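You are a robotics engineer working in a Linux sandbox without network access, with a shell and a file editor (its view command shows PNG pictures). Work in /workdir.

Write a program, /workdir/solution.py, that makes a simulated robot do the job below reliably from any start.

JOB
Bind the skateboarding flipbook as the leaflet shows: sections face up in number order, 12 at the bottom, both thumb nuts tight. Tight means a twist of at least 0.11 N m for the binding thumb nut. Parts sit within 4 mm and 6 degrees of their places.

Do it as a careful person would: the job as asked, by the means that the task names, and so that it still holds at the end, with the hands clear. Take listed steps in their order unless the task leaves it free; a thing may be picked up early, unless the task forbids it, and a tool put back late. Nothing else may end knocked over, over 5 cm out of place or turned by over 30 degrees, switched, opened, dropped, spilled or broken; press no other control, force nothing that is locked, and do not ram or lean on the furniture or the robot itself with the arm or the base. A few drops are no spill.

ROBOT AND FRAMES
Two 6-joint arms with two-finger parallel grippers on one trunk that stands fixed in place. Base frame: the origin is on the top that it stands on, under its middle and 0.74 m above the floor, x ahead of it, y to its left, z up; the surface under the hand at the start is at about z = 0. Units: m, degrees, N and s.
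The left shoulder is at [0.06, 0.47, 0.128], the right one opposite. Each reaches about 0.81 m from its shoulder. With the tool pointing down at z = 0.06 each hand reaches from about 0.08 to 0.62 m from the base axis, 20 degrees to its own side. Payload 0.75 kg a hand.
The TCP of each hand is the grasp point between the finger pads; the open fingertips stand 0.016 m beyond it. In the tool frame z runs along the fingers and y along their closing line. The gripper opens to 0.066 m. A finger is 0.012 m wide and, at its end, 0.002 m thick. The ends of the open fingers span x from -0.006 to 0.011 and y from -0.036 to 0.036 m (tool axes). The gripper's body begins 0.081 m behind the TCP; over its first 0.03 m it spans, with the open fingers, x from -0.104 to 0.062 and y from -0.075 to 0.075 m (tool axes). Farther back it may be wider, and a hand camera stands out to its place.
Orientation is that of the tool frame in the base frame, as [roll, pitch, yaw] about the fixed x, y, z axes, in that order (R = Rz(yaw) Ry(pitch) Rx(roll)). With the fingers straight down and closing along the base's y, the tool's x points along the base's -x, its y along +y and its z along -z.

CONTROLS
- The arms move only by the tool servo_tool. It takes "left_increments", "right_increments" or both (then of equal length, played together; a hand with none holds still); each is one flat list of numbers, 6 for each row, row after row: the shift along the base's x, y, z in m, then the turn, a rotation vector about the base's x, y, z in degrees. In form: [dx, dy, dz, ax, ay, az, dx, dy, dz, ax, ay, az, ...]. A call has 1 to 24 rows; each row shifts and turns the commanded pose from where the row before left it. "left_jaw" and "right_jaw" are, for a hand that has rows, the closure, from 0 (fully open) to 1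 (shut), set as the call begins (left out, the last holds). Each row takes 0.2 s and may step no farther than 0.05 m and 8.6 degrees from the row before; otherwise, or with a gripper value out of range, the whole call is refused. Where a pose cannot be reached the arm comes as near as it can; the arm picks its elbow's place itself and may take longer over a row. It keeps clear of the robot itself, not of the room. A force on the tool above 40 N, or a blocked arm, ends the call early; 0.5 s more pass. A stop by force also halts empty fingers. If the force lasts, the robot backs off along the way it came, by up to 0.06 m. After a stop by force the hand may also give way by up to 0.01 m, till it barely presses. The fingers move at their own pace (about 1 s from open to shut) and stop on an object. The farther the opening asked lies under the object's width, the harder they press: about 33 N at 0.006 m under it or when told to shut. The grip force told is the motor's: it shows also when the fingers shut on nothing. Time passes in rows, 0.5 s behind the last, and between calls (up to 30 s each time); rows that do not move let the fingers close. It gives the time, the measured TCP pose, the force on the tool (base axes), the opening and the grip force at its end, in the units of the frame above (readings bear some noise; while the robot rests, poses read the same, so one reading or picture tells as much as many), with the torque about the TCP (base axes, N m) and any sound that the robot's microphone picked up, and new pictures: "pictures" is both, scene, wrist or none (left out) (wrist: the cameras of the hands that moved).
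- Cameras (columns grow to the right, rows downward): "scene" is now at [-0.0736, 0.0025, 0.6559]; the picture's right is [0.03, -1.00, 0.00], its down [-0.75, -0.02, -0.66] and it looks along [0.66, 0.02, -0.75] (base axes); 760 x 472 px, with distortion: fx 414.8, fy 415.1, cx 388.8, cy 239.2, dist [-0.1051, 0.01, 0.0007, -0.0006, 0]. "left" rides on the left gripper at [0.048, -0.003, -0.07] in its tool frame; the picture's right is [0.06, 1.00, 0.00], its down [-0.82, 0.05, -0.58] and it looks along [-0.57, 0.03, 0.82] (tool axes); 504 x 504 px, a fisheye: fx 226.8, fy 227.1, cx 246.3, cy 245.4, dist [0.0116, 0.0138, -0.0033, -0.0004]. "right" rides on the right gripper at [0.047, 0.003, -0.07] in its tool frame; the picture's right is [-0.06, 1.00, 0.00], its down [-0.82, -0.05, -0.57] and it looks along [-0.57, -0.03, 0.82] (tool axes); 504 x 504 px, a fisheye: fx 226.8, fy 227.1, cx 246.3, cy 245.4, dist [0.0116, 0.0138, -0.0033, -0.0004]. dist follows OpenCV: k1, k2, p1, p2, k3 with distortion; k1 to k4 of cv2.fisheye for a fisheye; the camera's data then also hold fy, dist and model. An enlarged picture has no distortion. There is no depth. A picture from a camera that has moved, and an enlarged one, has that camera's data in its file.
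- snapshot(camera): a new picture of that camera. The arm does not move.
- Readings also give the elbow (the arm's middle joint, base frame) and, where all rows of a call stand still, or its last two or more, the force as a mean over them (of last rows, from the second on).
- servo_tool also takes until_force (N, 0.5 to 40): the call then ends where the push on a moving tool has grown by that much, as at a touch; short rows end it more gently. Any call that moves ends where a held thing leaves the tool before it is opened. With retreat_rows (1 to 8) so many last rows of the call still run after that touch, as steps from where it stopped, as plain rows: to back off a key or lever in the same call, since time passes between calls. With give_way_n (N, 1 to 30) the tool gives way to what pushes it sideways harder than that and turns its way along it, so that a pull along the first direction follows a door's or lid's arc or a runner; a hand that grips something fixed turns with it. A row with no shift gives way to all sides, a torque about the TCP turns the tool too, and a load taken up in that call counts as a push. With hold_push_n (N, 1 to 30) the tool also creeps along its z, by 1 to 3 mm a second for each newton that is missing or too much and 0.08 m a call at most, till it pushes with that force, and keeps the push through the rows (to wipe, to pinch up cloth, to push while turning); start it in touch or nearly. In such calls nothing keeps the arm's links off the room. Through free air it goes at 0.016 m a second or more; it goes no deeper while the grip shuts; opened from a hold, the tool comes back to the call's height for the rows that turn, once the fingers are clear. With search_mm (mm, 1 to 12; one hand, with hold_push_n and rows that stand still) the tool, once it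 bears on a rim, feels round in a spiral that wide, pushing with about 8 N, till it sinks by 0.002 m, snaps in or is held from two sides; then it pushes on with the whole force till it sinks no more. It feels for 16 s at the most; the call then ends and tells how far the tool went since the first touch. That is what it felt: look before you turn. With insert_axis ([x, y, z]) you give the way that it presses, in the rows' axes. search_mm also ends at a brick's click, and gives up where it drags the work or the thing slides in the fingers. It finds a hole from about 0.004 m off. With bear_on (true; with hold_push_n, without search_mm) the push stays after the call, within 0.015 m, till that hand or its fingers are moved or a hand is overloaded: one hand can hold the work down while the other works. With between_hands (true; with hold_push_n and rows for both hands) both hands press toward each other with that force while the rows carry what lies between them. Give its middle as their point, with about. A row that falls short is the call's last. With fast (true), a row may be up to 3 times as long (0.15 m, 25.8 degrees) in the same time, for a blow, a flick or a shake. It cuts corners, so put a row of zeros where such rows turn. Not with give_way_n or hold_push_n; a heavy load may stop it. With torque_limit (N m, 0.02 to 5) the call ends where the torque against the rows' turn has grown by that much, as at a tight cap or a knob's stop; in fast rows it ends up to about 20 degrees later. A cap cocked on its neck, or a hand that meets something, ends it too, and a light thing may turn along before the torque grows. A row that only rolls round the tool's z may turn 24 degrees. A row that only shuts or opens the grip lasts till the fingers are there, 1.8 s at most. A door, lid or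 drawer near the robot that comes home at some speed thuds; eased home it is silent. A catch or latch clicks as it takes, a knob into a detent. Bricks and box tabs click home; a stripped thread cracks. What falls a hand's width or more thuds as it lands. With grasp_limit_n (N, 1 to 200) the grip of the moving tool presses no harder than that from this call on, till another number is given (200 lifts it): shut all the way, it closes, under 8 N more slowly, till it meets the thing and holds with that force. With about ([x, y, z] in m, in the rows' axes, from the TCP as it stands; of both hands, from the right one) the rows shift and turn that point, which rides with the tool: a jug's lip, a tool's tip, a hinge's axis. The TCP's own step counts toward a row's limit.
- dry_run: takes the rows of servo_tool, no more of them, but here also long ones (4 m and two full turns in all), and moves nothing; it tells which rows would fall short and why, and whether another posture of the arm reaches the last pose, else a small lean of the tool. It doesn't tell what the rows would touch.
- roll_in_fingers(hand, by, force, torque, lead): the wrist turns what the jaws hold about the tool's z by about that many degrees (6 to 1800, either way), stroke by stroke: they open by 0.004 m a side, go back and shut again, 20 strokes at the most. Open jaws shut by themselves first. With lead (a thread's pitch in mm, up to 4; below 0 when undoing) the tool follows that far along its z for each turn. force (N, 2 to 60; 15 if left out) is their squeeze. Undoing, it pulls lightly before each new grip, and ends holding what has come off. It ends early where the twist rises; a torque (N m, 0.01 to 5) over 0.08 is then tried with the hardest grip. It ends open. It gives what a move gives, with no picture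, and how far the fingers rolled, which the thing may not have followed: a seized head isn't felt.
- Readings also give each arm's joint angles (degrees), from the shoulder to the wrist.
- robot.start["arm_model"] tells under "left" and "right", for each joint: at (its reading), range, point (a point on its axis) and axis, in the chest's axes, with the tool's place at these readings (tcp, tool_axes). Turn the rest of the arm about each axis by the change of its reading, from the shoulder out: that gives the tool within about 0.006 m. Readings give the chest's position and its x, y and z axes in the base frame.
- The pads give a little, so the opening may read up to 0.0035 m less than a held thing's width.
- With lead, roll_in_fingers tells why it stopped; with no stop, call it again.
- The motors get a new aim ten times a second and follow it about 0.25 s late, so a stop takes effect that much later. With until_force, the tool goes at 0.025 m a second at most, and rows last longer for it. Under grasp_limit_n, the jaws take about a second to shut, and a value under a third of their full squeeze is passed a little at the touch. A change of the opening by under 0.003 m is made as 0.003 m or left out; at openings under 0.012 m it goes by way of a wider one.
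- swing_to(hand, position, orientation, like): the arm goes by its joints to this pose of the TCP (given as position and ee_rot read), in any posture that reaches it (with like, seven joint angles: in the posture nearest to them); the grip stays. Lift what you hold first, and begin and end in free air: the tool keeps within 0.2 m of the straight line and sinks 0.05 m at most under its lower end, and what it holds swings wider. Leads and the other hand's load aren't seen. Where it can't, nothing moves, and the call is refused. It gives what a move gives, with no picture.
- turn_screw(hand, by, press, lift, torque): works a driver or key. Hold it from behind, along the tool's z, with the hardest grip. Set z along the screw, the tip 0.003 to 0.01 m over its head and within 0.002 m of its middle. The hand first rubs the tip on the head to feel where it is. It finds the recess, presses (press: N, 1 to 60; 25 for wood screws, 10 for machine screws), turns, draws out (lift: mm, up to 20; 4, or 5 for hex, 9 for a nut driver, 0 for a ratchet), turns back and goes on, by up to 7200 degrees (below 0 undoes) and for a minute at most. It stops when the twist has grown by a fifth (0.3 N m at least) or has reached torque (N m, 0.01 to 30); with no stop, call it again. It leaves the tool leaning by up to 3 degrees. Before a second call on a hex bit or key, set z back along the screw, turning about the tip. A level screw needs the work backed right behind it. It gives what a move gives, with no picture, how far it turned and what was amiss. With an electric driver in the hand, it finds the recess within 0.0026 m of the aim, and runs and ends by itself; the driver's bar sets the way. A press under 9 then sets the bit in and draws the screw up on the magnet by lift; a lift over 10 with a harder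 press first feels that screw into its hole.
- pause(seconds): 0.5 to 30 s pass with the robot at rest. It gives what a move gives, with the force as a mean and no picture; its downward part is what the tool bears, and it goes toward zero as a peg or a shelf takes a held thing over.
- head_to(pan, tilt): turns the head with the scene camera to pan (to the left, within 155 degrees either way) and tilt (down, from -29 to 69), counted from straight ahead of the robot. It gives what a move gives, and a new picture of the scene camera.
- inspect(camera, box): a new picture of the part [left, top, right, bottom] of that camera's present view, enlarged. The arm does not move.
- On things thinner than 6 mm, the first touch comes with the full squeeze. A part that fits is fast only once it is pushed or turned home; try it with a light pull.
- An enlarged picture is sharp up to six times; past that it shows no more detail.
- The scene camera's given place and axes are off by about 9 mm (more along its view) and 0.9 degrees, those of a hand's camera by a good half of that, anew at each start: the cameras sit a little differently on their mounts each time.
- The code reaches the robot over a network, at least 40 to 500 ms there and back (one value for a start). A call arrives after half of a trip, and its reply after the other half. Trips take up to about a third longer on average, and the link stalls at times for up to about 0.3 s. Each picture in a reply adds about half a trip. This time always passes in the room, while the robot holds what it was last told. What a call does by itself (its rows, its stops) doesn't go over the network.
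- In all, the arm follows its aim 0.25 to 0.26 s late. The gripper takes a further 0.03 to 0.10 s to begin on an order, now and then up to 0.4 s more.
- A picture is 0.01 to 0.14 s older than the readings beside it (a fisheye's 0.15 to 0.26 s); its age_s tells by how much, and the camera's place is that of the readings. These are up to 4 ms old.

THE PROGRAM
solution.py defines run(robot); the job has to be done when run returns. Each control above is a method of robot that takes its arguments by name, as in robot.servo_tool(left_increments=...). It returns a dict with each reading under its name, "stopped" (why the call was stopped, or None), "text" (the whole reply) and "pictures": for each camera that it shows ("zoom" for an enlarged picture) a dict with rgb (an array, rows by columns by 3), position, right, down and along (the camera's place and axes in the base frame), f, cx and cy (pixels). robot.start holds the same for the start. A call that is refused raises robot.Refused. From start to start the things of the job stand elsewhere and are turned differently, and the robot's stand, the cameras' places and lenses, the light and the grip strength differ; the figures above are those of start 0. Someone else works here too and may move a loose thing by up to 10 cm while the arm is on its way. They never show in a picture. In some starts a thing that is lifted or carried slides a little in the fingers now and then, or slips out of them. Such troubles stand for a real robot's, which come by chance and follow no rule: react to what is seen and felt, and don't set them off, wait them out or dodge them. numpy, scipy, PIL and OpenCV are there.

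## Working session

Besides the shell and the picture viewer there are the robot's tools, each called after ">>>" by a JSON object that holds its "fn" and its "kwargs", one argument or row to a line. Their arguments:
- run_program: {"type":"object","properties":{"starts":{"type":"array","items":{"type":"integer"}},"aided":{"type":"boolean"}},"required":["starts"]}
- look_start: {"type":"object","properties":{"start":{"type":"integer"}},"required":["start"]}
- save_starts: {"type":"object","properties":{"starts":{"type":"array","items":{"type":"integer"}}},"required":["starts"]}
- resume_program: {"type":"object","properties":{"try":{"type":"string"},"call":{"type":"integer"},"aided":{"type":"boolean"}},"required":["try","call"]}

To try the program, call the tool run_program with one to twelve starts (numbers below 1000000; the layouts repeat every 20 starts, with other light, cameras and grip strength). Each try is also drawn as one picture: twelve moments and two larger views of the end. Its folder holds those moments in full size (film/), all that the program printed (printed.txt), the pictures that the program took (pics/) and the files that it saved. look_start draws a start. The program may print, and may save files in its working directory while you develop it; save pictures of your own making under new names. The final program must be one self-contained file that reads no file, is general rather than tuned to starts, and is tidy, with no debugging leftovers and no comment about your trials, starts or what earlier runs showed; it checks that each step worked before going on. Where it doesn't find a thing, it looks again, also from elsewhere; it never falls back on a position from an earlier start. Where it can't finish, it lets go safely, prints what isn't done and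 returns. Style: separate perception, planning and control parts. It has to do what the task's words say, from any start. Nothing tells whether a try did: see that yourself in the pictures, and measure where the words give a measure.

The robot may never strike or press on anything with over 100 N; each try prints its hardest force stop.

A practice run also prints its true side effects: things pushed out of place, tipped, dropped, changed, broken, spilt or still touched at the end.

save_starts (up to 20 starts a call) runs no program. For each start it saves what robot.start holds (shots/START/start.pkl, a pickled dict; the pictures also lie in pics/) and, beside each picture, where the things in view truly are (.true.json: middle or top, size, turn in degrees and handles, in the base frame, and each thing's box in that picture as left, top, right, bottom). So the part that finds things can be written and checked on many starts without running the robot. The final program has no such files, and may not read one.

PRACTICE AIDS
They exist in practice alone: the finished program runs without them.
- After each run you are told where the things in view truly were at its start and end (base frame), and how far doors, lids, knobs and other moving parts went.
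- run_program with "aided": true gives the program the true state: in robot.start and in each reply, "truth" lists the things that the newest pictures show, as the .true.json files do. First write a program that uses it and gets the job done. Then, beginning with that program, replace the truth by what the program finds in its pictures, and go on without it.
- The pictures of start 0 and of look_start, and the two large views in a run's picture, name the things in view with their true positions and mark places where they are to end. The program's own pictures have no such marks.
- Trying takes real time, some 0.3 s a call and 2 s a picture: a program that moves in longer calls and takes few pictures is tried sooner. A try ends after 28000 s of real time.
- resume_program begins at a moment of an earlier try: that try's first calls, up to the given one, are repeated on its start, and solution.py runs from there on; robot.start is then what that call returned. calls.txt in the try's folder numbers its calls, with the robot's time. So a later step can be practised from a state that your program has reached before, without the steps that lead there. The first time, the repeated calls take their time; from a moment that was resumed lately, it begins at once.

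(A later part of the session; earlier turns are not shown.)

View /workdir/pics/mos0.png

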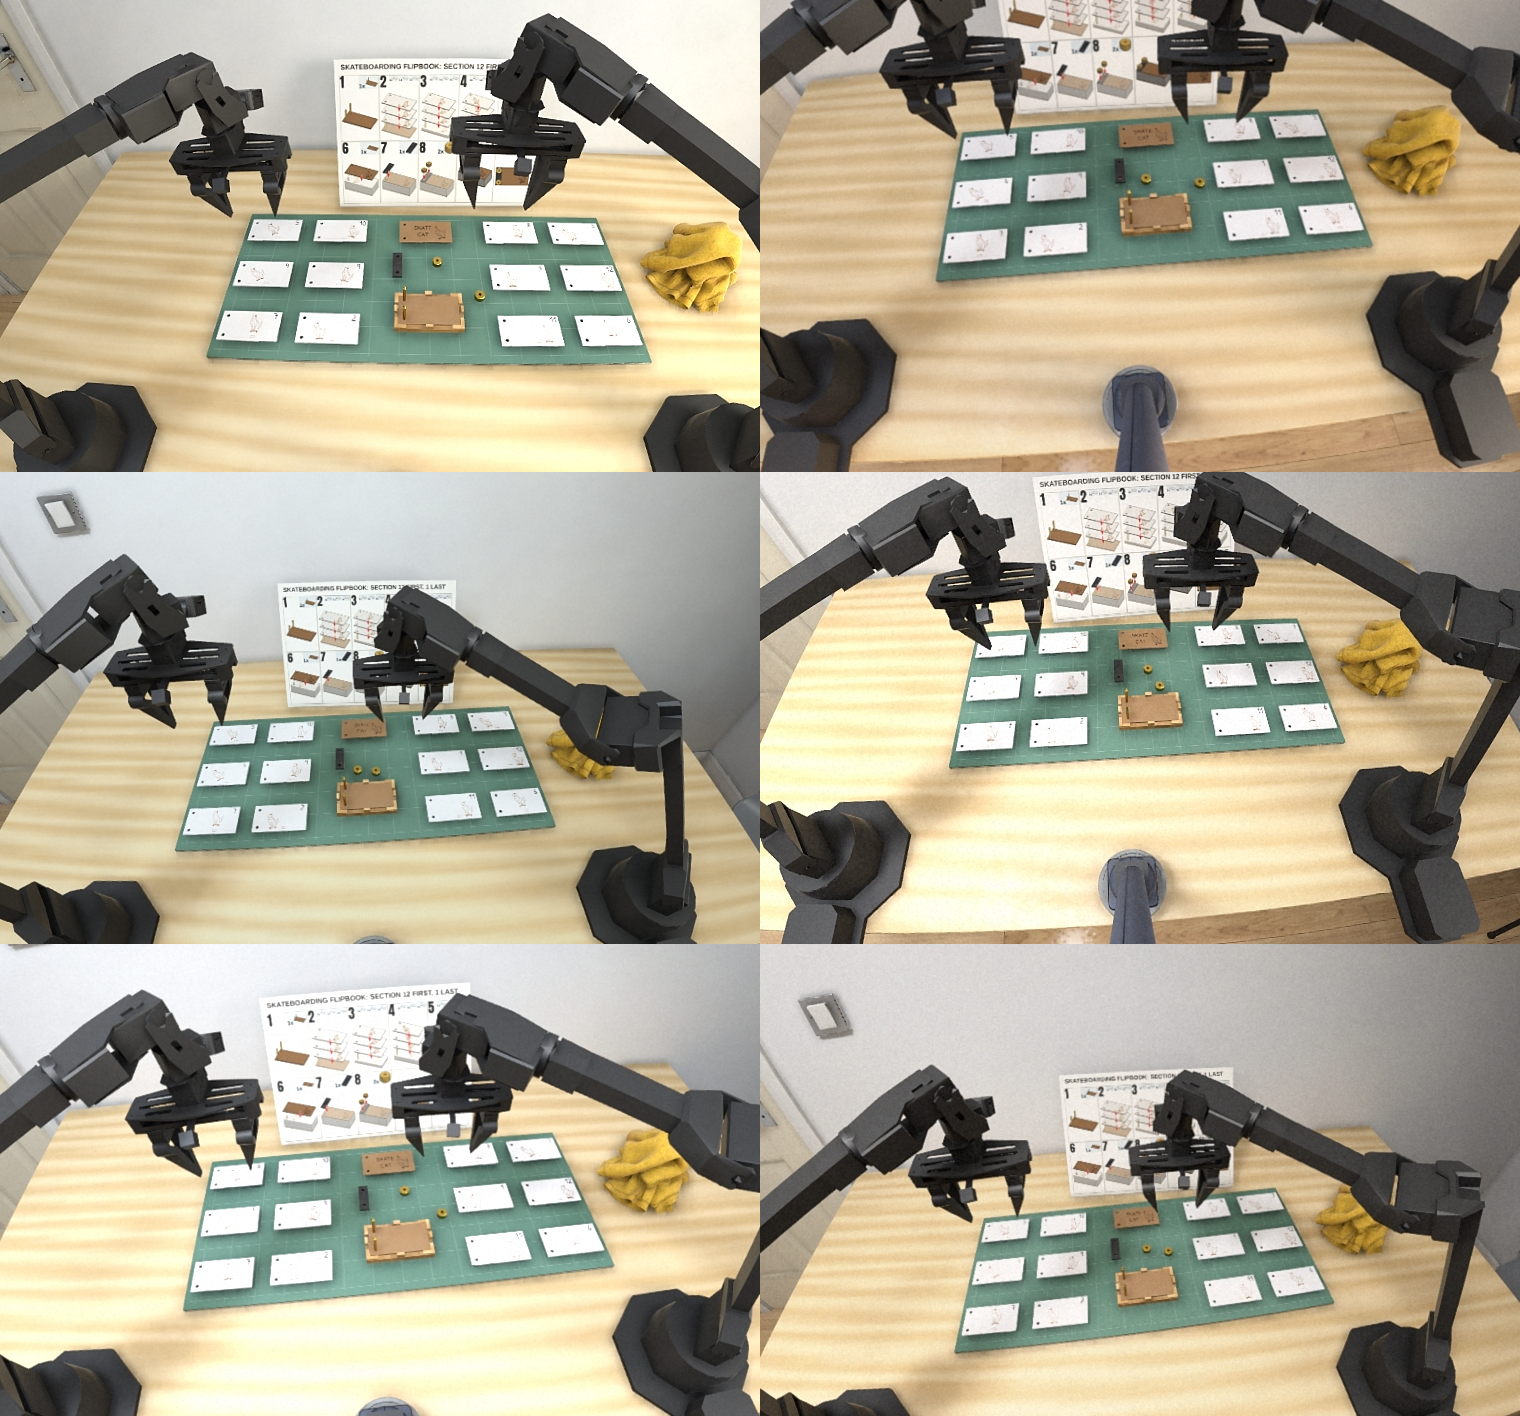

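View /workdir/pics/mos6.png

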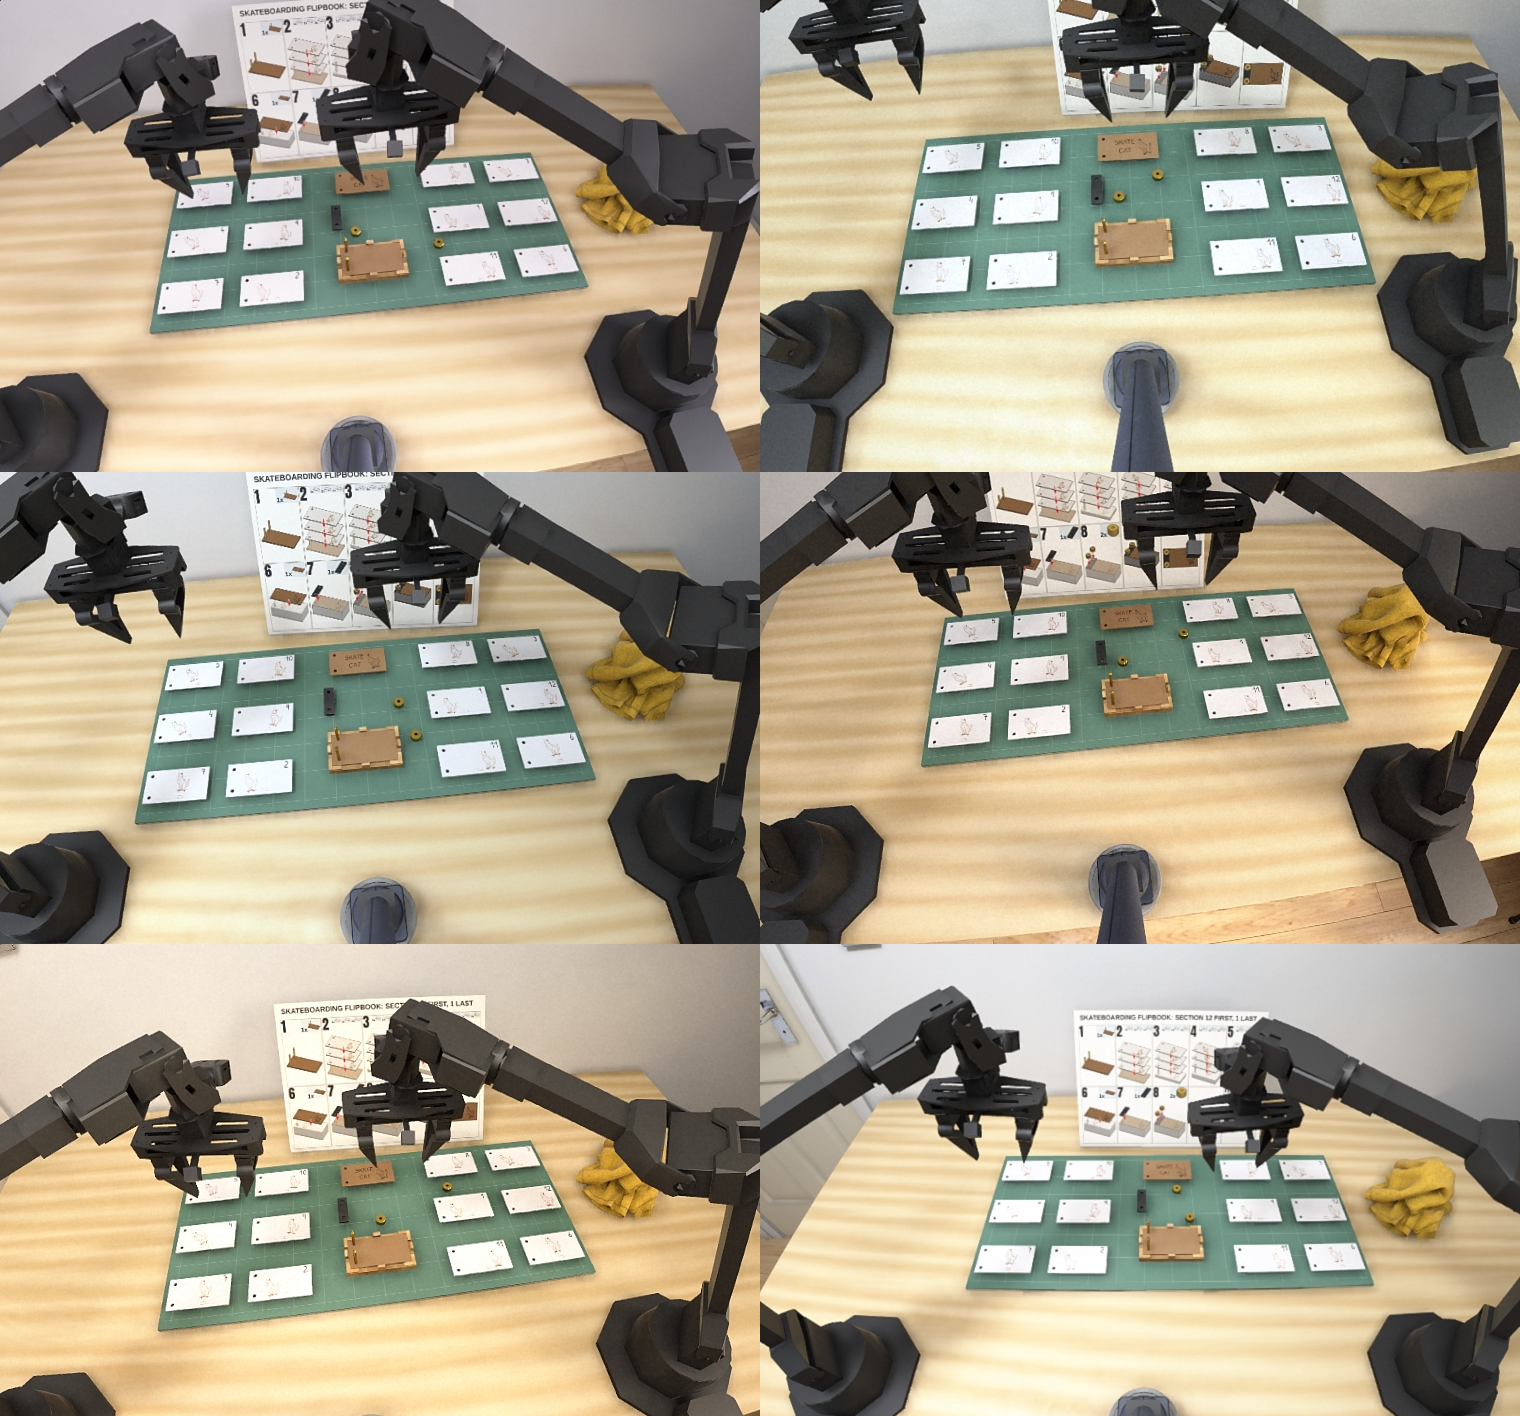

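View /workdir/pics/mos12.png

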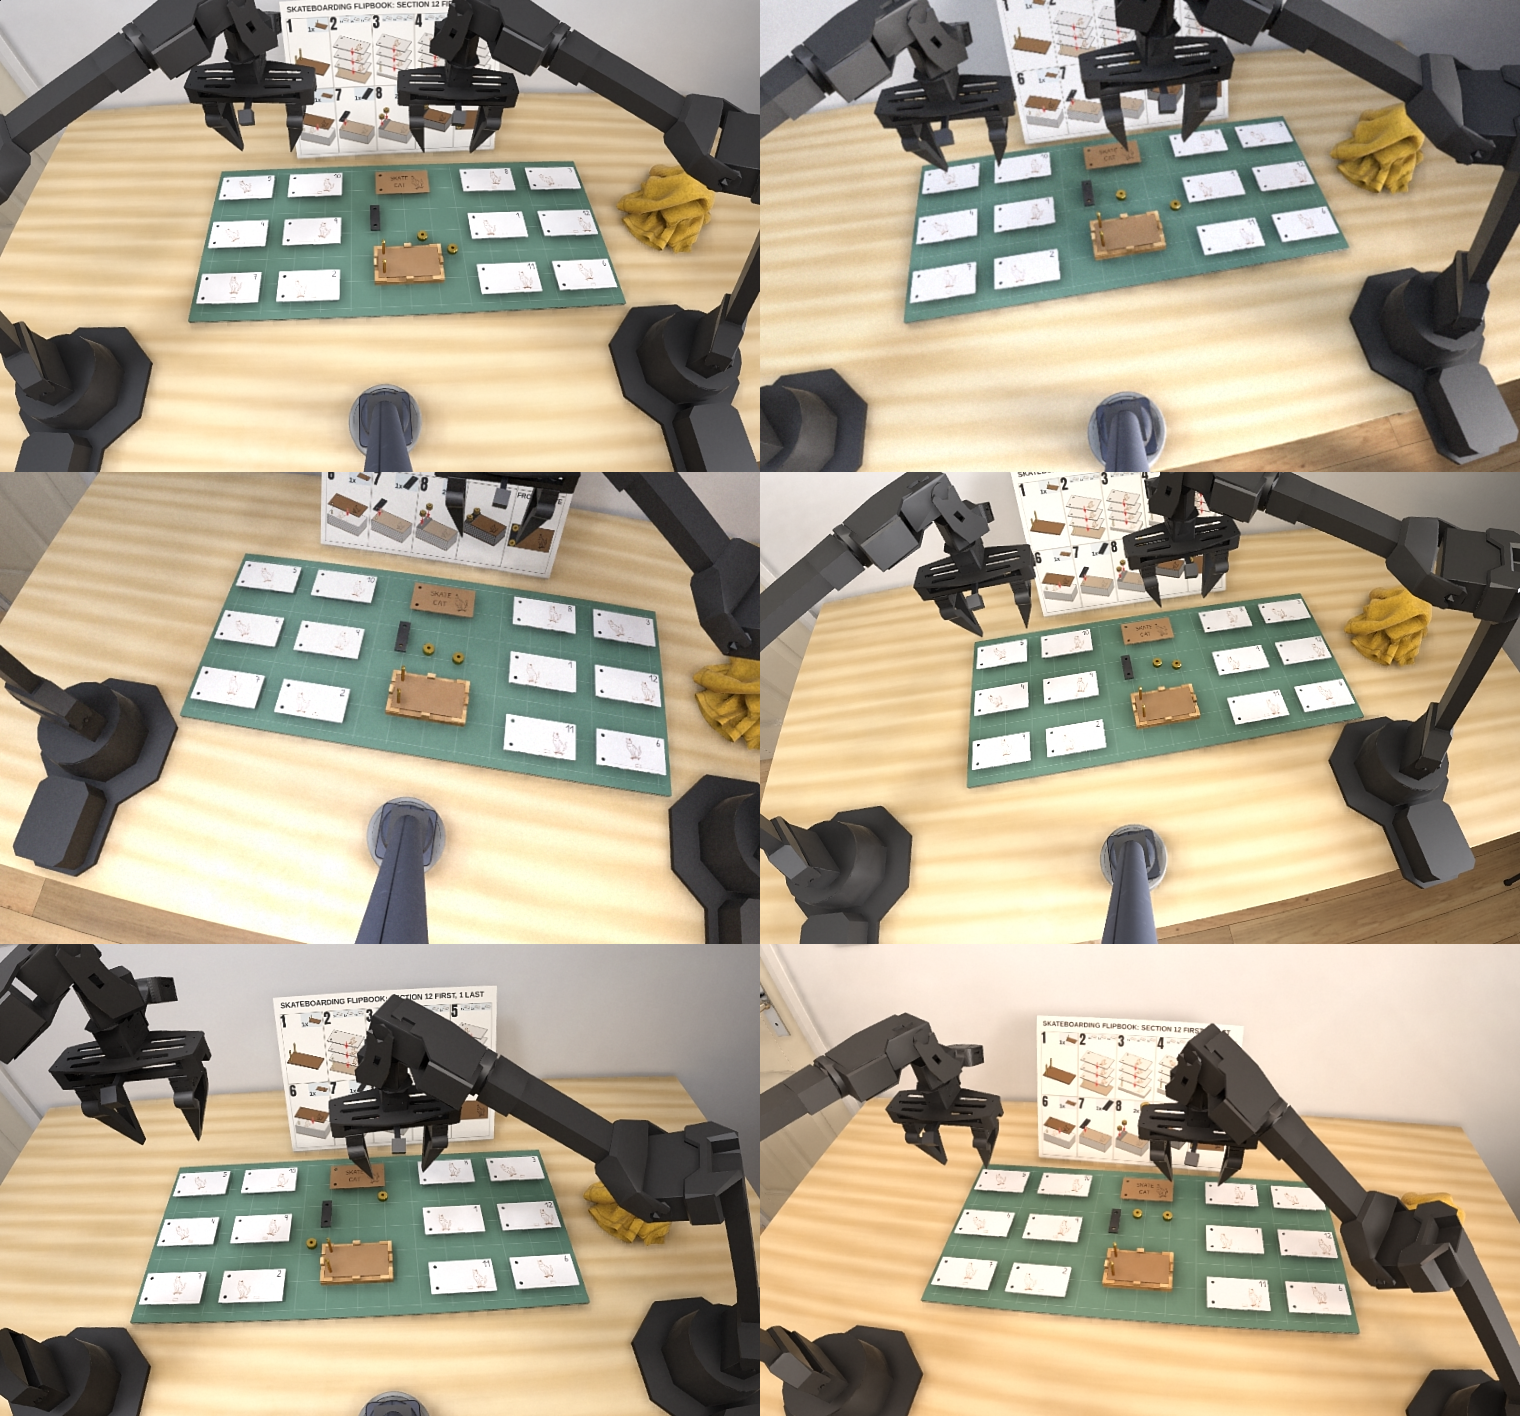

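```bash
cd /workdir; cat > solution.py <<'E'
import numpy as np
def run(robot):
    print(robot.start.get('truth'))
    r=robot.servo_tool(left_increments=[0,0.04,0.0,0,0,0]*5, right_increments=[0,-0.045,0.0,0,0,0]*5, pictures='scene')
    print(r['text'])
    for box in ([325,50,545,215],[330,55,440,140],[430,55,540,140],[330,130,440,210],[430,130,540,210],[380,270,495,345],[380,210,470,290],[290,300,370,350],[550,255,630,300]):
        r=robot.inspect(camera='scene',box=box)
        print(r['text'])
        print({k:(v if k!='rgb' else v.shape) for k,v in r['pictures']['zoom'].items()})
E
```

```text
(no output)
```

>>> {"fn": "run_program", "kwargs": {
  "starts": [0],
  "aided": true
}}

```text
start 0: the program ran to its end; ended at 3 s after 10 calls; force stops 0; side effects: none; picture: runs/003_start0/film.png
truly, at the start (base frame, m): card section one middle [0.385, -0.22, 0.018], turned -90.0 degrees; card section two middle [0.275, 0.12, 0.018], turned -90.0 degrees; card section three middle [0.495, -0.355, 0.018], turned -90.0 degrees; card section four middle [0.385, 0.255, 0.018], turned -90.0 degrees; card section five middle [0.495, 0.255, 0.018], turned -90.0 degrees; card section six middle [0.275, -0.355, 0.018], turned -90.0 degrees; card section seven middle [0.275, 0.255, 0.018], turned -90.0 degrees; card section eight middle [0.495, -0.22, 0.018], turned -90.0 degrees; card section nine middle [0.385, 0.12, 0.018], turned -90.0 degrees; card section ten middle [0.495, 0.12, 0.018], turned -90.0 degrees; card section eleven middle [0.275, -0.22, 0.018], turned -90.0 degrees; card section twelve middle [0.385, -0.355, 0.018], turned -90.0 degrees; front cover middle [0.495, -0.05, 0.018], turned -90.0 degrees; spine bar middle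 [0.41, 0.005, 0.019], turned -90.0 degrees; binding thumb nut middle [0.419, -0.07, 0.016], turned -164.0 degrees; binding thumb nut middle [0.344, -0.142, 0.016], turned -50.0 degrees
truly, at the end (base frame, m): card section one middle [0.385, -0.22, 0.018], turned -90.0 degrees; card section two middle [0.275, 0.12, 0.018], turned -90.0 degrees; card section three middle [0.495, -0.355, 0.018], turned -90.0 degrees; card section four middle [0.385, 0.255, 0.018], turned -90.0 degrees; card section five middle [0.495, 0.255, 0.018], turned -90.0 degrees; card section six middle [0.275, -0.355, 0.018], turned -90.0 degrees; card section seven middle [0.275, 0.255, 0.018], turned -90.0 degrees; card section eight middle [0.495, -0.22, 0.018], turned -90.0 degrees; card section nine middle [0.385, 0.12, 0.018], turned -90.0 degrees; card section ten middle [0.495, 0.12, 0.018], turned -90.0 degrees; card section eleven middle [0.275, -0.22, 0.018], turned -90.0 degrees; card section twelve middle [0.385, -0.355, 0.018], turned -90.0 degrees; front cover middle [0.495, -0.05, 0.018], turned -90.0 degrees; spine bar middle [0.41, 0.005, 0.019], turned -90.0 degrees; binding thumb nut middle [0.419, -0.07, 0.016], turned -164.0 degrees; binding thumb nut middle [0.344, -0.142, 0.016], turned -50.0 degrees
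 538.7, 'age_s': 0.039, 'rgb': (473, 760, 3)}
5.32 times; it has an f, cx and cy of its own
{'position': array([-0.0736,  0.0026,  0.6559]), 'right': array([ 0.03  , -0.9995,  0.    ]), 'down': array([-0.7534, -0.0226, -0.6571]), 'along': array([ 0.6569,  0.0197, -0.7538]), 'f': 2206.4, 'cx': 400.3, 'cy': 1003.1, 'age_s': 0.042, 'rgb': (473, 760, 3)}
5.17 times; it has an f, cx and cy of its own
{'position': array([-0.0736,  0.0026,  0.6559]), 'right': array([ 0.03  , -0.9995,  0.    ]), 'down': array([-0.7534, -0.0226, -0.6571]), 'along': array([ 0.6569,  0.0197, -0.7538]), 'f': 2146.4, 'cx': -134.1, 'cy': 989.7, 'age_s': 0.046, 'rgb': (473, 760, 3)}
5.83 times; it has an f, cx and cy of its own
{'position': array([-0.0736,  0.0026,  0.6559]), 'right': array([ 0.03  , -0.9995,  0.    ]), 'down': array([-0.7534, -0.0226, -0.6571]), 'along': array([ 0.6569,  0.0197, -0.7538]), 'f': 2420.0, 'cx': 402.3, 'cy': 642.7, 'age_s': 0.04, 'rgb': (473, 760, 3)}
5.73 times; it has an f, cx and cy of its own
{'position': array([-0.0736,  0.0026,  0.6559]), 'right': array([ 0.03  , -0.9995,  0.    ]), 'down': array([-0.7534, -0.0226, -0.6571]), 'along': array([ 0.6569,  0.0197, -0.7538]), 'f': 2377.9, 'cx': -182.0, 'cy': 640.3, 'age_s': 0.033, 'rgb': (473, 760, 3)}
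6.18 times; it has an f, cx and cy of its own
{'position': array([-0.0736,  0.0026,  0.6559]), 'right': array([ 0.03  , -0.9995,  0.    ]), 'down': array([-0.7534, -0.0226, -0.6571]), 'along': array([ 0.6569,  0.0197, -0.7538]), 'f': 2565.4, 'cx': 74.1, 'cy': -190.6, 'age_s': 0.037, 'rgb': (473, 760, 3)}
5.88 times; it has an f, cx and cy of its own
{'position': array([-0.0736,  0.0026,  0.6559]), 'right': array([ 0.03  , -0.9995,  0.    ]), 'down': array([-0.7534, -0.0226, -0.6571]), 'along': array([ 0.6569,  0.0197, -0.7538]), 'f': 2437.3, 'cx': 165.8, 'cy': 172.4, 'age_s': 0.041, 'rgb': (473, 760, 3)}
9.24 times; it has an f, cx and cy of its own
{'position': array([-0.0736,  0.0026,  0.6559]), 'right': array([ 0.03  , -0.9995,  0.    ]), 'down': array([-0.7534, -0.0226, -0.6571]), 'along': array([ 0.6569,  0.0197, -0.7538]), 'f': 3831.3, 'cx': 928.9, 'cy': -562.8, 'age_s': 0.044, 'rgb': (473, 760, 3)}
8.70 times; it has an f, cx and cy of its own
{'position': array([-0.0736,  0.0026,  0.6559]), 'right': array([ 0.03  , -0.9995,  0.    ]), 'down': array([-0.7534, -0.0226, -0.6571]), 'along': array([ 0.6569,  0.0197, -0.7538]), 'f': 3610.3, 'cx': -1427.7, 'cy': -108.0, 'age_s': 0.038, 'rgb': (473, 760, 3)}
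```

```bash
cd /workdir; ls -R runs/003_start0; cat runs/003_start0/calls.txt; head -c 5000 runs/003_start0/printed.txt
```

```text
runs/003_start0:
calls.txt
film
film.png
pics
printed.txt
solution.py

runs/003_start0/film:
00_0s.png
01_0s.png
02_0s.png
03_2s.png
04_2s.png
05_2s.png
06_2s.png
07_2s.png
08_2s.png
09_3s.png
10_3s.png
11_3s.png

runs/003_start0/pics:
000_left.json
000_left.png
000_right.json
000_right.png
000_scene.json
000_scene.png
001_scene.json
001_scene.png
002_zoom.json
002_zoom.png
003_zoom.json
003_zoom.png
004_zoom.json
004_zoom.png
005_zoom.json
005_zoom.png
006_zoom.json
006_zoom.png
007_zoom.json
007_zoom.png
008_zoom.json
008_zoom.png
009_zoom.json
009_zoom.png
010_zoom.json
010_zoom.png
1 1.6 s servo_tool
2 1.8 s inspect
3 1.9 s inspect
4 2.1 s inspect
5 2.2 s inspect
6 2.4 s inspect
7 2.6 s inspect
8 2.8 s inspect
9 2.9 s inspect
10 3.1 s inspect
[{'name': 'card section one', 'centre': [0.385, -0.22, 0.018], 'size': [0.104, 0.056, 0.003], 'yaw': -90.0, 'tilt': 0, 'foot_top_z': [0.017, 0.02]}, {'name': 'card section two', 'centre': [0.275, 0.12, 0.018], 'size': [0.104, 0.056, 0.003], 'yaw': -90.0, 'tilt': 0, 'foot_top_z': [0.017, 0.02]}, {'name': 'card section three', 'centre': [0.495, -0.355, 0.018], 'size': [0.104, 0.056, 0.003], 'yaw': -90.0, 'tilt': 0, 'foot_top_z': [0.017, 0.02]}, {'name': 'card section four', 'centre': [0.385, 0.255, 0.018], 'size': [0.104, 0.056, 0.003], 'yaw': -90.0, 'tilt': 0, 'foot_top_z': [0.017, 0.02]}, {'name': 'card section five', 'centre': [0.495, 0.255, 0.018], 'size': [0.104, 0.056, 0.003], 'yaw': -90.0, 'tilt': 0, 'foot_top_z': [0.017, 0.02]}, {'name': 'card section six', 'centre': [0.275, -0.355, 0.018], 'size': [0.104, 0.056, 0.003], 'yaw': -90.0, 'tilt': 0, 'foot_top_z': [0.017, 0.02]}, {'name': 'card section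 seven', 'centre': [0.275, 0.255, 0.018], 'size': [0.104, 0.056, 0.003], 'yaw': -90.0, 'tilt': 0, 'foot_top_z': [0.017, 0.02]}, {'name': 'card section eight', 'centre': [0.495, -0.22, 0.018], 'size': [0.104, 0.056, 0.003], 'yaw': -90.0, 'tilt': 0, 'foot_top_z': [0.017, 0.02]}, {'name': 'card section nine', 'centre': [0.385, 0.12, 0.018], 'size': [0.104, 0.056, 0.003], 'yaw': -90.0, 'tilt': 0, 'foot_top_z': [0.017, 0.02]}, {'name': 'card section ten', 'centre': [0.495, 0.12, 0.018], 'size': [0.104, 0.056, 0.003], 'yaw': -90.0, 'tilt': 0, 'foot_top_z': [0.017, 0.02]}, {'name': 'card section eleven', 'centre': [0.275, -0.22, 0.018], 'size': [0.104, 0.056, 0.003], 'yaw': -90.0, 'tilt': 0, 'foot_top_z': [0.017, 0.02]}, {'name': 'card section twelve', 'centre': [0.385, -0.355, 0.018], 'size': [0.104, 0.056, 0.003], 'yaw': -90.0, 'tilt': 0, 'foot_top_z': [0.017, 0.02]}, {'name': 'front cover', 'centre': [0.495, -0.05, 0.018], 'size': [0.104, 0.056, 0.002], 'yaw': -90.0, 'tilt': 0, 'foot_top_z': [0.017, 0.019]}, {'name': 'spine bar', 'centre': [0.41, 0.005, 0.019], 'size': [0.018, 0.056, 0.004], 'yaw': -90.0, 'tilt': 0, 'foot_top_z': [0.017, 0.021]}, {'name': 'binding thumb nut', 'centre': [0.419, -0.07, 0.016], 'size': [0.018, 0.018, 0.013], 'yaw': -164.0, 'tilt': 0, 'foot_top_z': [0.009, 0.022]}, {'name': 'binding thumb nut', 'centre': [0.344, -0.142, 0.016], 'size': [0.018, 0.018, 0.013], 'yaw': -50.0, 'tilt': 0, 'foot_top_z': [0.009, 0.022]}]
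clock: 1.6
left_position: [0.3585, 0.4169, 0.2297]
left_ee_rot: [-180.0, -1.3, 179.7]
left_contact_force: [6.7, -1.7, 3.9]
left_ft_torque: [0.07, 0.2, 0.04]
left_grip_width: 0.066
left_gripper_force: 0.1
left_joint angles: [9.9, -9.8, 0.0, 100.6, 0.2, 90.4, 9.7]
left_elbow: [0.068, 0.469, 0.4339]
right_position: [0.3335, -0.3473, 0.2722]
right_ee_rot: [-179.6, -0.6, -180.0]
right_contact_force: [6.4, 2.7, 3.7]
right_ft_torque: [-0.01, -0.11, -0.03]
right_grip_width: 0.066
right_gripper_force: 0.0
right_joint angles: [24.2, -10.3, 0.0, 93.0, -0.1, 98.1, 24.1]
right_elbow: [0.0639, -0.4681, 0.434]
left joints allow a turn about the tool's z of: [180.0, -160.0]
right joints allow a turn about the tool's z of: [150.0, -190.0]
chest position: [0.0001, 0.0, 0.1282]
chest axes: [[1.0, 0.0, 0.0], [0.0, 1.0, 0.0], [0.0, 0.0, 1.0]]
head pan, tilt: [1.7, 48.9]
2.74 times; it has an f, cx and cy of its own
{'position': array([-0.0736,  0.0026,  0.6559]), 'right': array([ 0.03  , -0.9995,  0.    ]), 'down': array([-0.7534, -0.0226, -0.6571]), 'along': array([ 0.6569,  0.0197, -0.7538]), 'f': 1135.0, 'cx': 246.8, 'cy': 538.7, 'age_s': 0.039, 'rgb': (473, 760, 3)}
5.32 times; it has an f, cx and cy of its own
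{'position': array([-0.0736,  0.0026,  0.6559]), 'right': array([ 0.03  , -0.9995,  0.    ]), 'down': array([-0.7534, -0.0226, -0.6571]), 'along': array([ 0.6569,  0.0197, -0.7538]), 'f': 2206.4, 'cx': 400.3, 'cy': 1003.1, 'age_s': 0.042, 'rgb': (473, 760, 3)}
5.17 times; it has an f, cx and cy of its own
{'position': array([-0.0736,  0.0026,  0.6559]), 'right': array([ 0.03  , -0.9995,  0.    ]), 'down': array([-0.7534, -0.0226, -0.6571]), 'along': array([ 0.6569,  0.0197, -0.7538]), 'f': 2146.4, 'cx': -134.1, 'cy': 989.7, 'age_s': 0.046, 'rgb': (473, 760, 3)}
5.83 times; it has an f, cx and cy of its own
{'position': array([-0.0736,  0.0026,  0.6559]), 'right': array([ 0.03  , -0.9995,  0.    ]), 'down': array([-0.7534, -0.0226, -0.6571]), 'along': array([ 0.6569,  0.0197, -0.7538]), 'f': 2420.0, 'cx': 402.3, 'cy': 642.7, 'age_s': 0.04, 'rgb': (473, 760, 3)}
5.73 times; it has an f, cx and cy of its own
{'position': array([-0.0736,  0.0026,  0.6559]), 'right': array([ 0.03  , -0.9995,  0.    ]), 'down': array([-0.7534, -0.0226, -0.6571]), 'along': array([ 0.6569,  0.0197, -0.7538]), 'f': 2377.9, 'cx': -182.0, 'cy': 640.3, 'age_s': 0.033, 'rgb': (473, 760, 3)}
6.18 times; it has an f, cx and cy of its own
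{'position': array([-0.0736,  0.0026,  0.6559]), 'right': array([ 0.03  , -0.9995,  0.    ]), 'down': array([-0.7534, -0.0226, -0.6571]), 'along': array([ 0.6569,  0.0197, -0.7538])
```

View /workdir/runs/003_start0/pics/002_zoom.png

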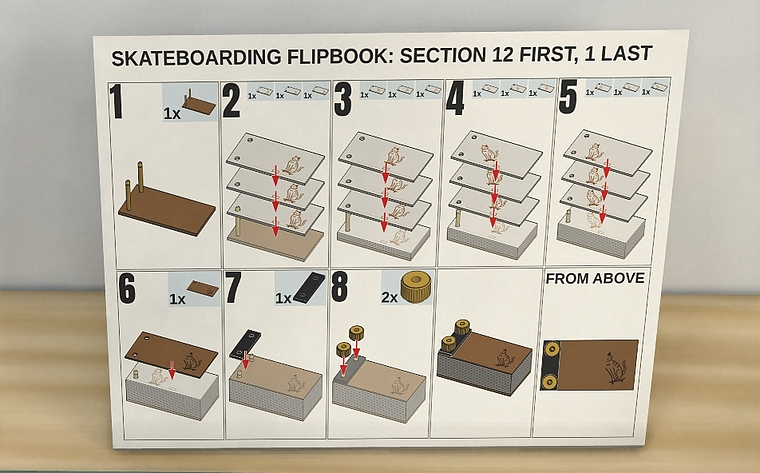

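```bash
cd /workdir; cat > mos.py <<'E'
import sys,cv2,numpy as np
def mos(files,out,cols=2,scale=1.0):
    ims=[cv2.imread(f) if isinstance(f,str) else f for f in files]
    ims=[cv2.resize(i,None,fx=scale,fy=scale,interpolation=cv2.INTER_AREA if scale<1 else cv2.INTER_CUBIC) if scale!=1 else i for i in ims]
    h=max(i.shape[0] for i in ims); w=max(i.shape[1] for i in ims)
    rows=(len(ims)+cols-1)//cols
    o=np.zeros((rows*h,cols*w,3),np.uint8)
    for k,i in enumerate(ims):
        o[k//cols*h:k//cols*h+i.shape[0],k%cols*w:k%cols*w+i.shape[1]]=i
        if isinstance(files[k],str): cv2.putText(o,files[k].split('/')[-1][:-4],(k%cols*w+3,k//cols*h+14),0,0.5,(0,0,255),1)
    cv2.imwrite(out,o)
if __name__=='__main__':
    mos(sys.argv[4:],sys.argv[1],int(sys.argv[2]),float(sys.argv[3]))
E
python3 mos.py pics/a.png 2 1 runs/003_start0/pics/00[3-6]_zoom.png; python3 mos.py pics/b.png 2 1 runs/003_start0/pics/00[7-9]_zoom.png runs/003_start0/pics/010_zoom.png
```

```text
(no output)
```

View /workdir/pics/a.png

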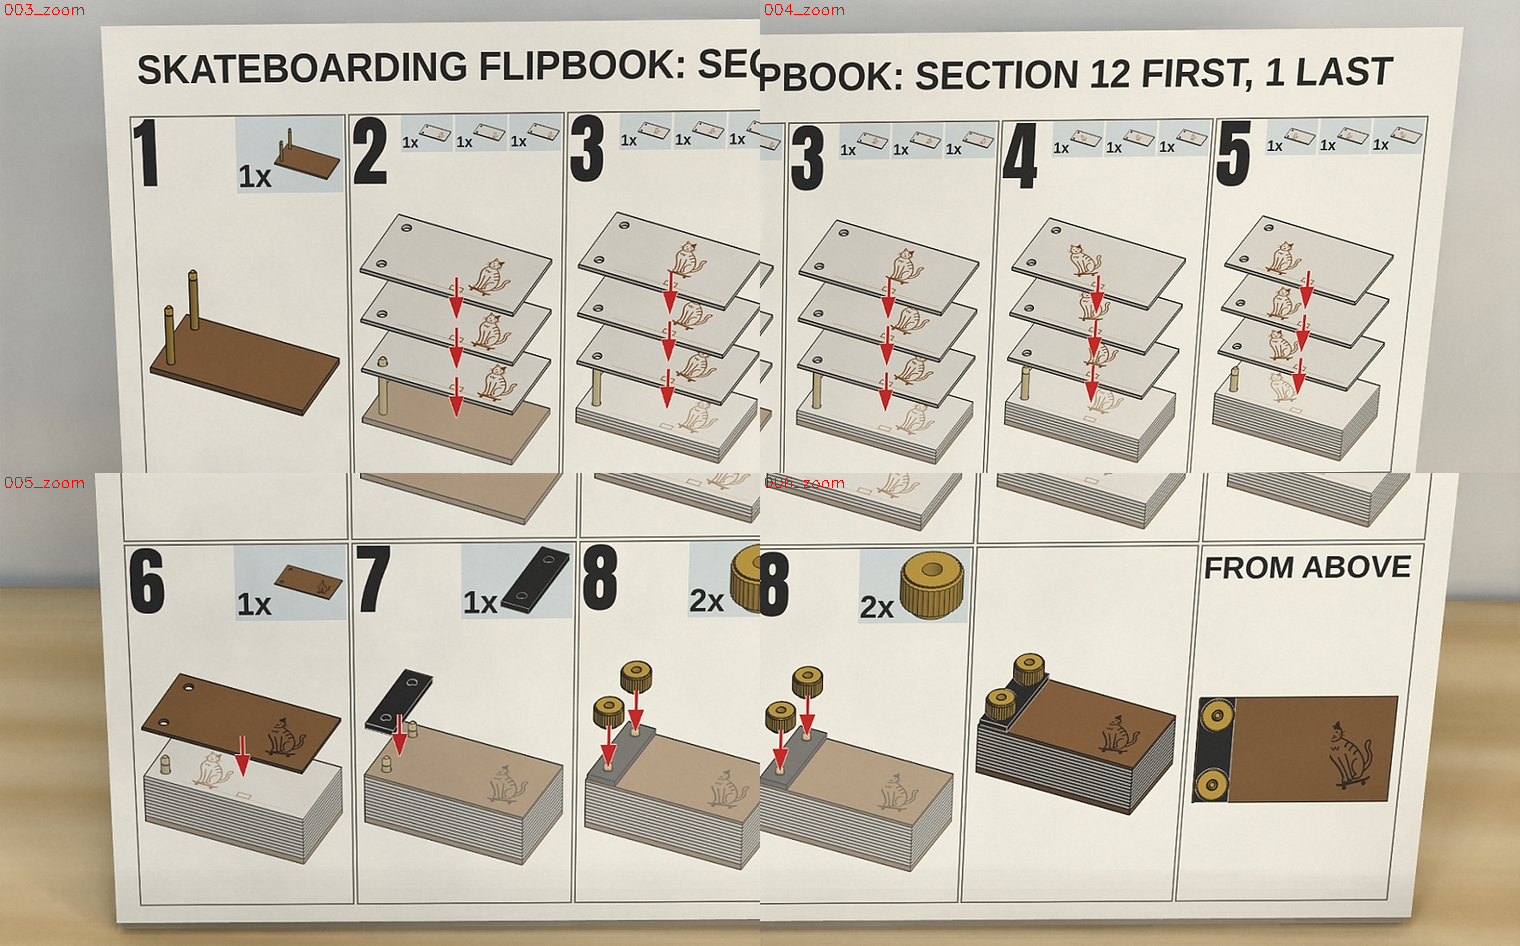

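View /workdir/pics/b.png

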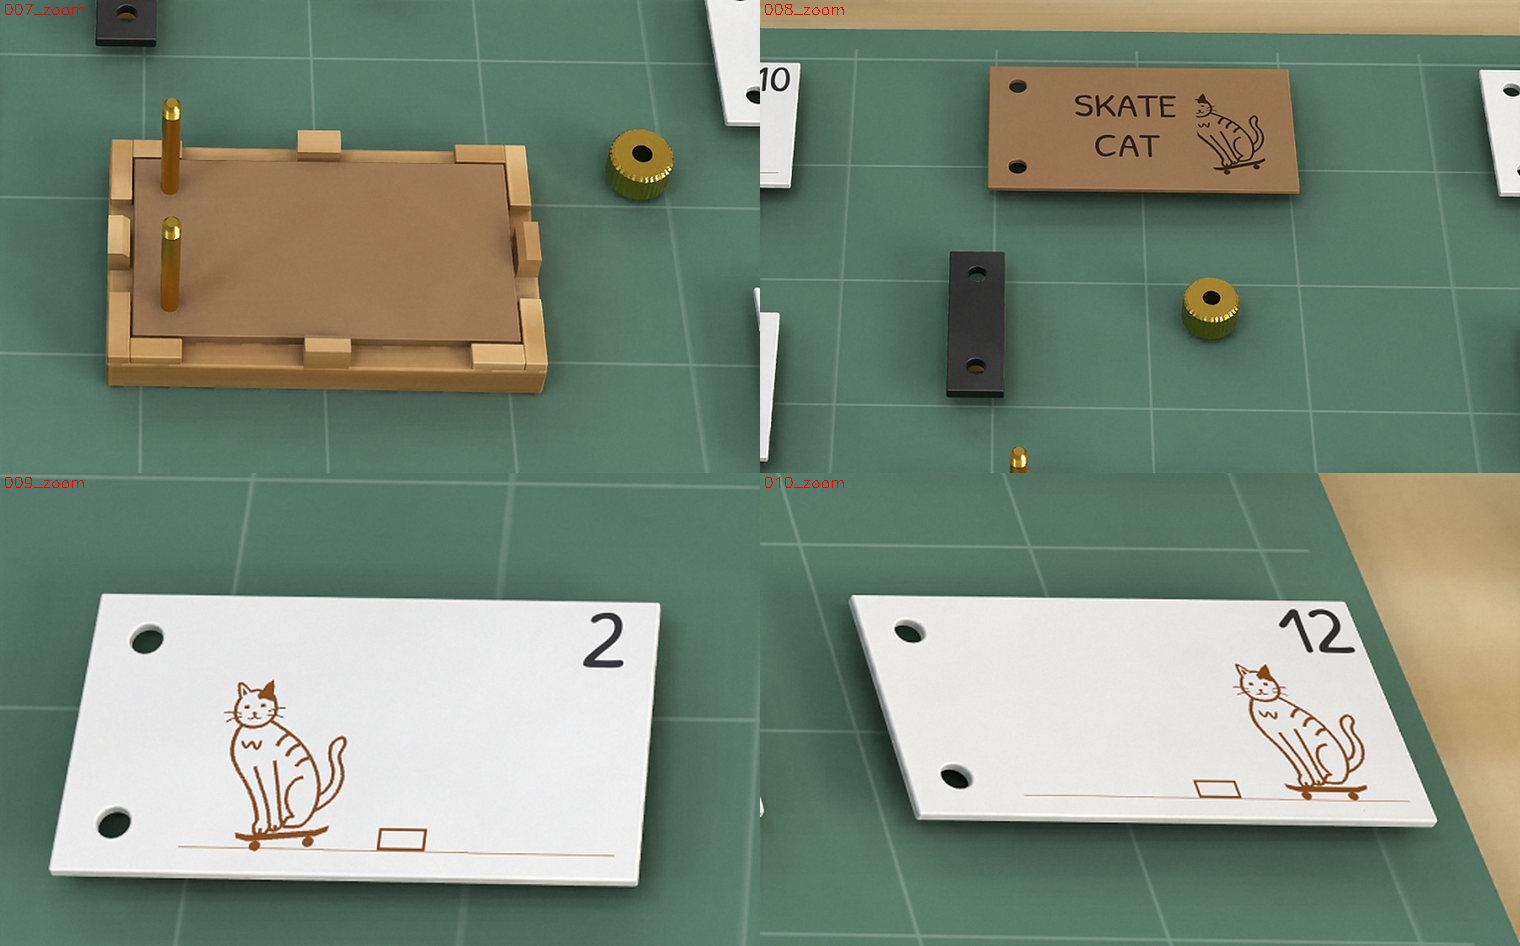

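View /workdir/runs/003_start0/film.png

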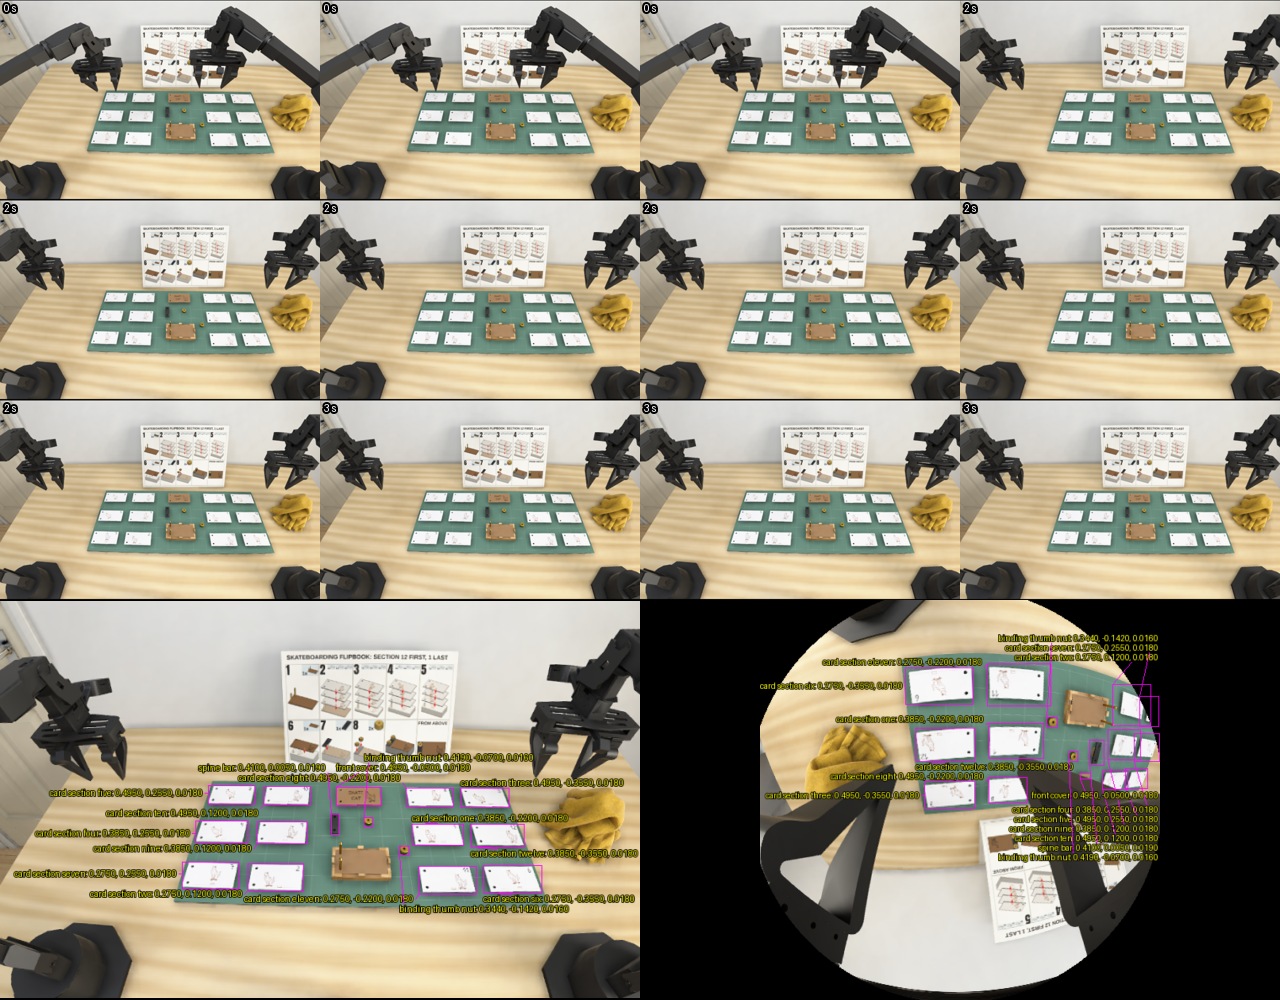

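```bash
cd /workdir; cat > lib0.py <<'E'
import numpy as np, pickle, cv2
from scipy.spatial.transform import Rotation as Rot
np.set_printoptions(precision=4,suppress=True,linewidth=160)
def rpy(e): return Rot.from_euler('xyz',e,degrees=True).as_matrix()
def rv(v): return Rot.from_rotvec(np.asarray(v,float),degrees=True).as_matrix()
def logr(R): return Rot.from_matrix(R).as_rotvec(degrees=True)
def toolR(side,lean,camside=None,yaw=0):
    s=(1 if side=='right' else -1)
    c=s if camside is None else camside
    R=np.array([[0,c,0],[c,0,0],[0,0,-1.]]).T
    return rv([0,0,yaw])@rv([s*lean,0,0])@R
LOG=[]
class Arm:
    def __init__(s,robot,side):
        s.robot=robot; s.side=side; s.r=robot.start
        s.cp,s.cR=s.p.copy(),s.R.copy()
    @property
    def p(s): return np.array(s.r[s.side+'_position'])
    @property
    def R(s): return rpy(s.r[s.side+'_ee_rot'])
    @property
    def q(s): return np.array(s.r[s.side+'_joint angles'])
    @property
    def F(s): return np.array(s.r[s.side+'_contact_force'])
    @property
    def w(s): return s.r[s.side+'_grip_width']
    def rows(s,rows,jaw=None,**k):
        rows=np.array(rows,float).reshape(-1,6)
        for i in range(0,len(rows),24):
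            a={s.side+'_increments':[float(x) for x in rows[i:i+24].ravel()]}
            if jaw is not None: a[s.side+'_jaw']=jaw
            s.r=s.robot.servo_tool(**a,**k)
            for x in rows[i:i+24]:
                s.cp=s.cp+x[:3]; s.cR=rv(x[3:])@s.cR
            LOG.append(dict(side=s.side,rows=rows[i:i+24],k=k,jaw=jaw,cp=s.cp,cR=s.cR,r={a:b for a,b in s.r.items() if a!='pictures'}))
        return s.r
    def cmd(s,p,R=None,step=0.04,astep=8,hold=0,**k):
        R=s.cR if R is None else R
        d=np.array(p)-s.cp; a=logr(R@s.cR.T)
        n=int(max(1,np.ceil(np.linalg.norm(d)/step),np.ceil(np.linalg.norm(a)/astep)))
        return s.rows([list(d/n)+list(a/n)]*n+[[0]*6]*hold,**k)
    def show(s,t=''):
        print(t,s.side,'clk',s.r['clock'],'p',s.p*1000,'err',(s.p-s.cp)*1000,logr(s.R@s.cR.T).round(2),'q',s.q,'F',s.F,'w',s.w,s.r[s.side+'_gripper_force'],s.r['stopped'])
PICS=[]
def keep(name,pic,**k):
    PICS.append(dict(name=name,pic=pic,**k))
def dump():
    pickle.dump((LOG,PICS),open('log.pkl','wb'))
E
cat > e1.py <<'E'
def run(robot):
    A=Arm(robot,'right'); L=Arm(robot,'left')
    L.cmd([0.3,0.35,0.25])
    R=toolR('right',20)
    A.cmd([0.305,-0.05,0.2],R); A.show('a')
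    print(A.r['text'])
    A.cmd([0.305,-0.03,0.12],R,pictures='both'); A.show('a')
    keep('w',A.r['pictures']['right'],p=A.p,R=A.R)
    for i in range(3):
        A.rows([[0]*6]*2); A.show('zero')
    for ax in range(3):
        for sg in (1,-1):
            for i in range(8):
                d=np.zeros(6); d[ax]=0.001*sg
                A.rows([d]); A.show(f'ax{ax} {sg}')
    r=robot.inspect(camera='right',box=[120,120,380,380]); keep('z',r['pictures']['zoom'],p=A.p,R=A.R); print(r['text'])
    r=robot.inspect(camera='scene',box=[300,100,560,360]); 
    dump()
E
cat lib0.py e1.py > solution.py
```

```text
(no output)
```

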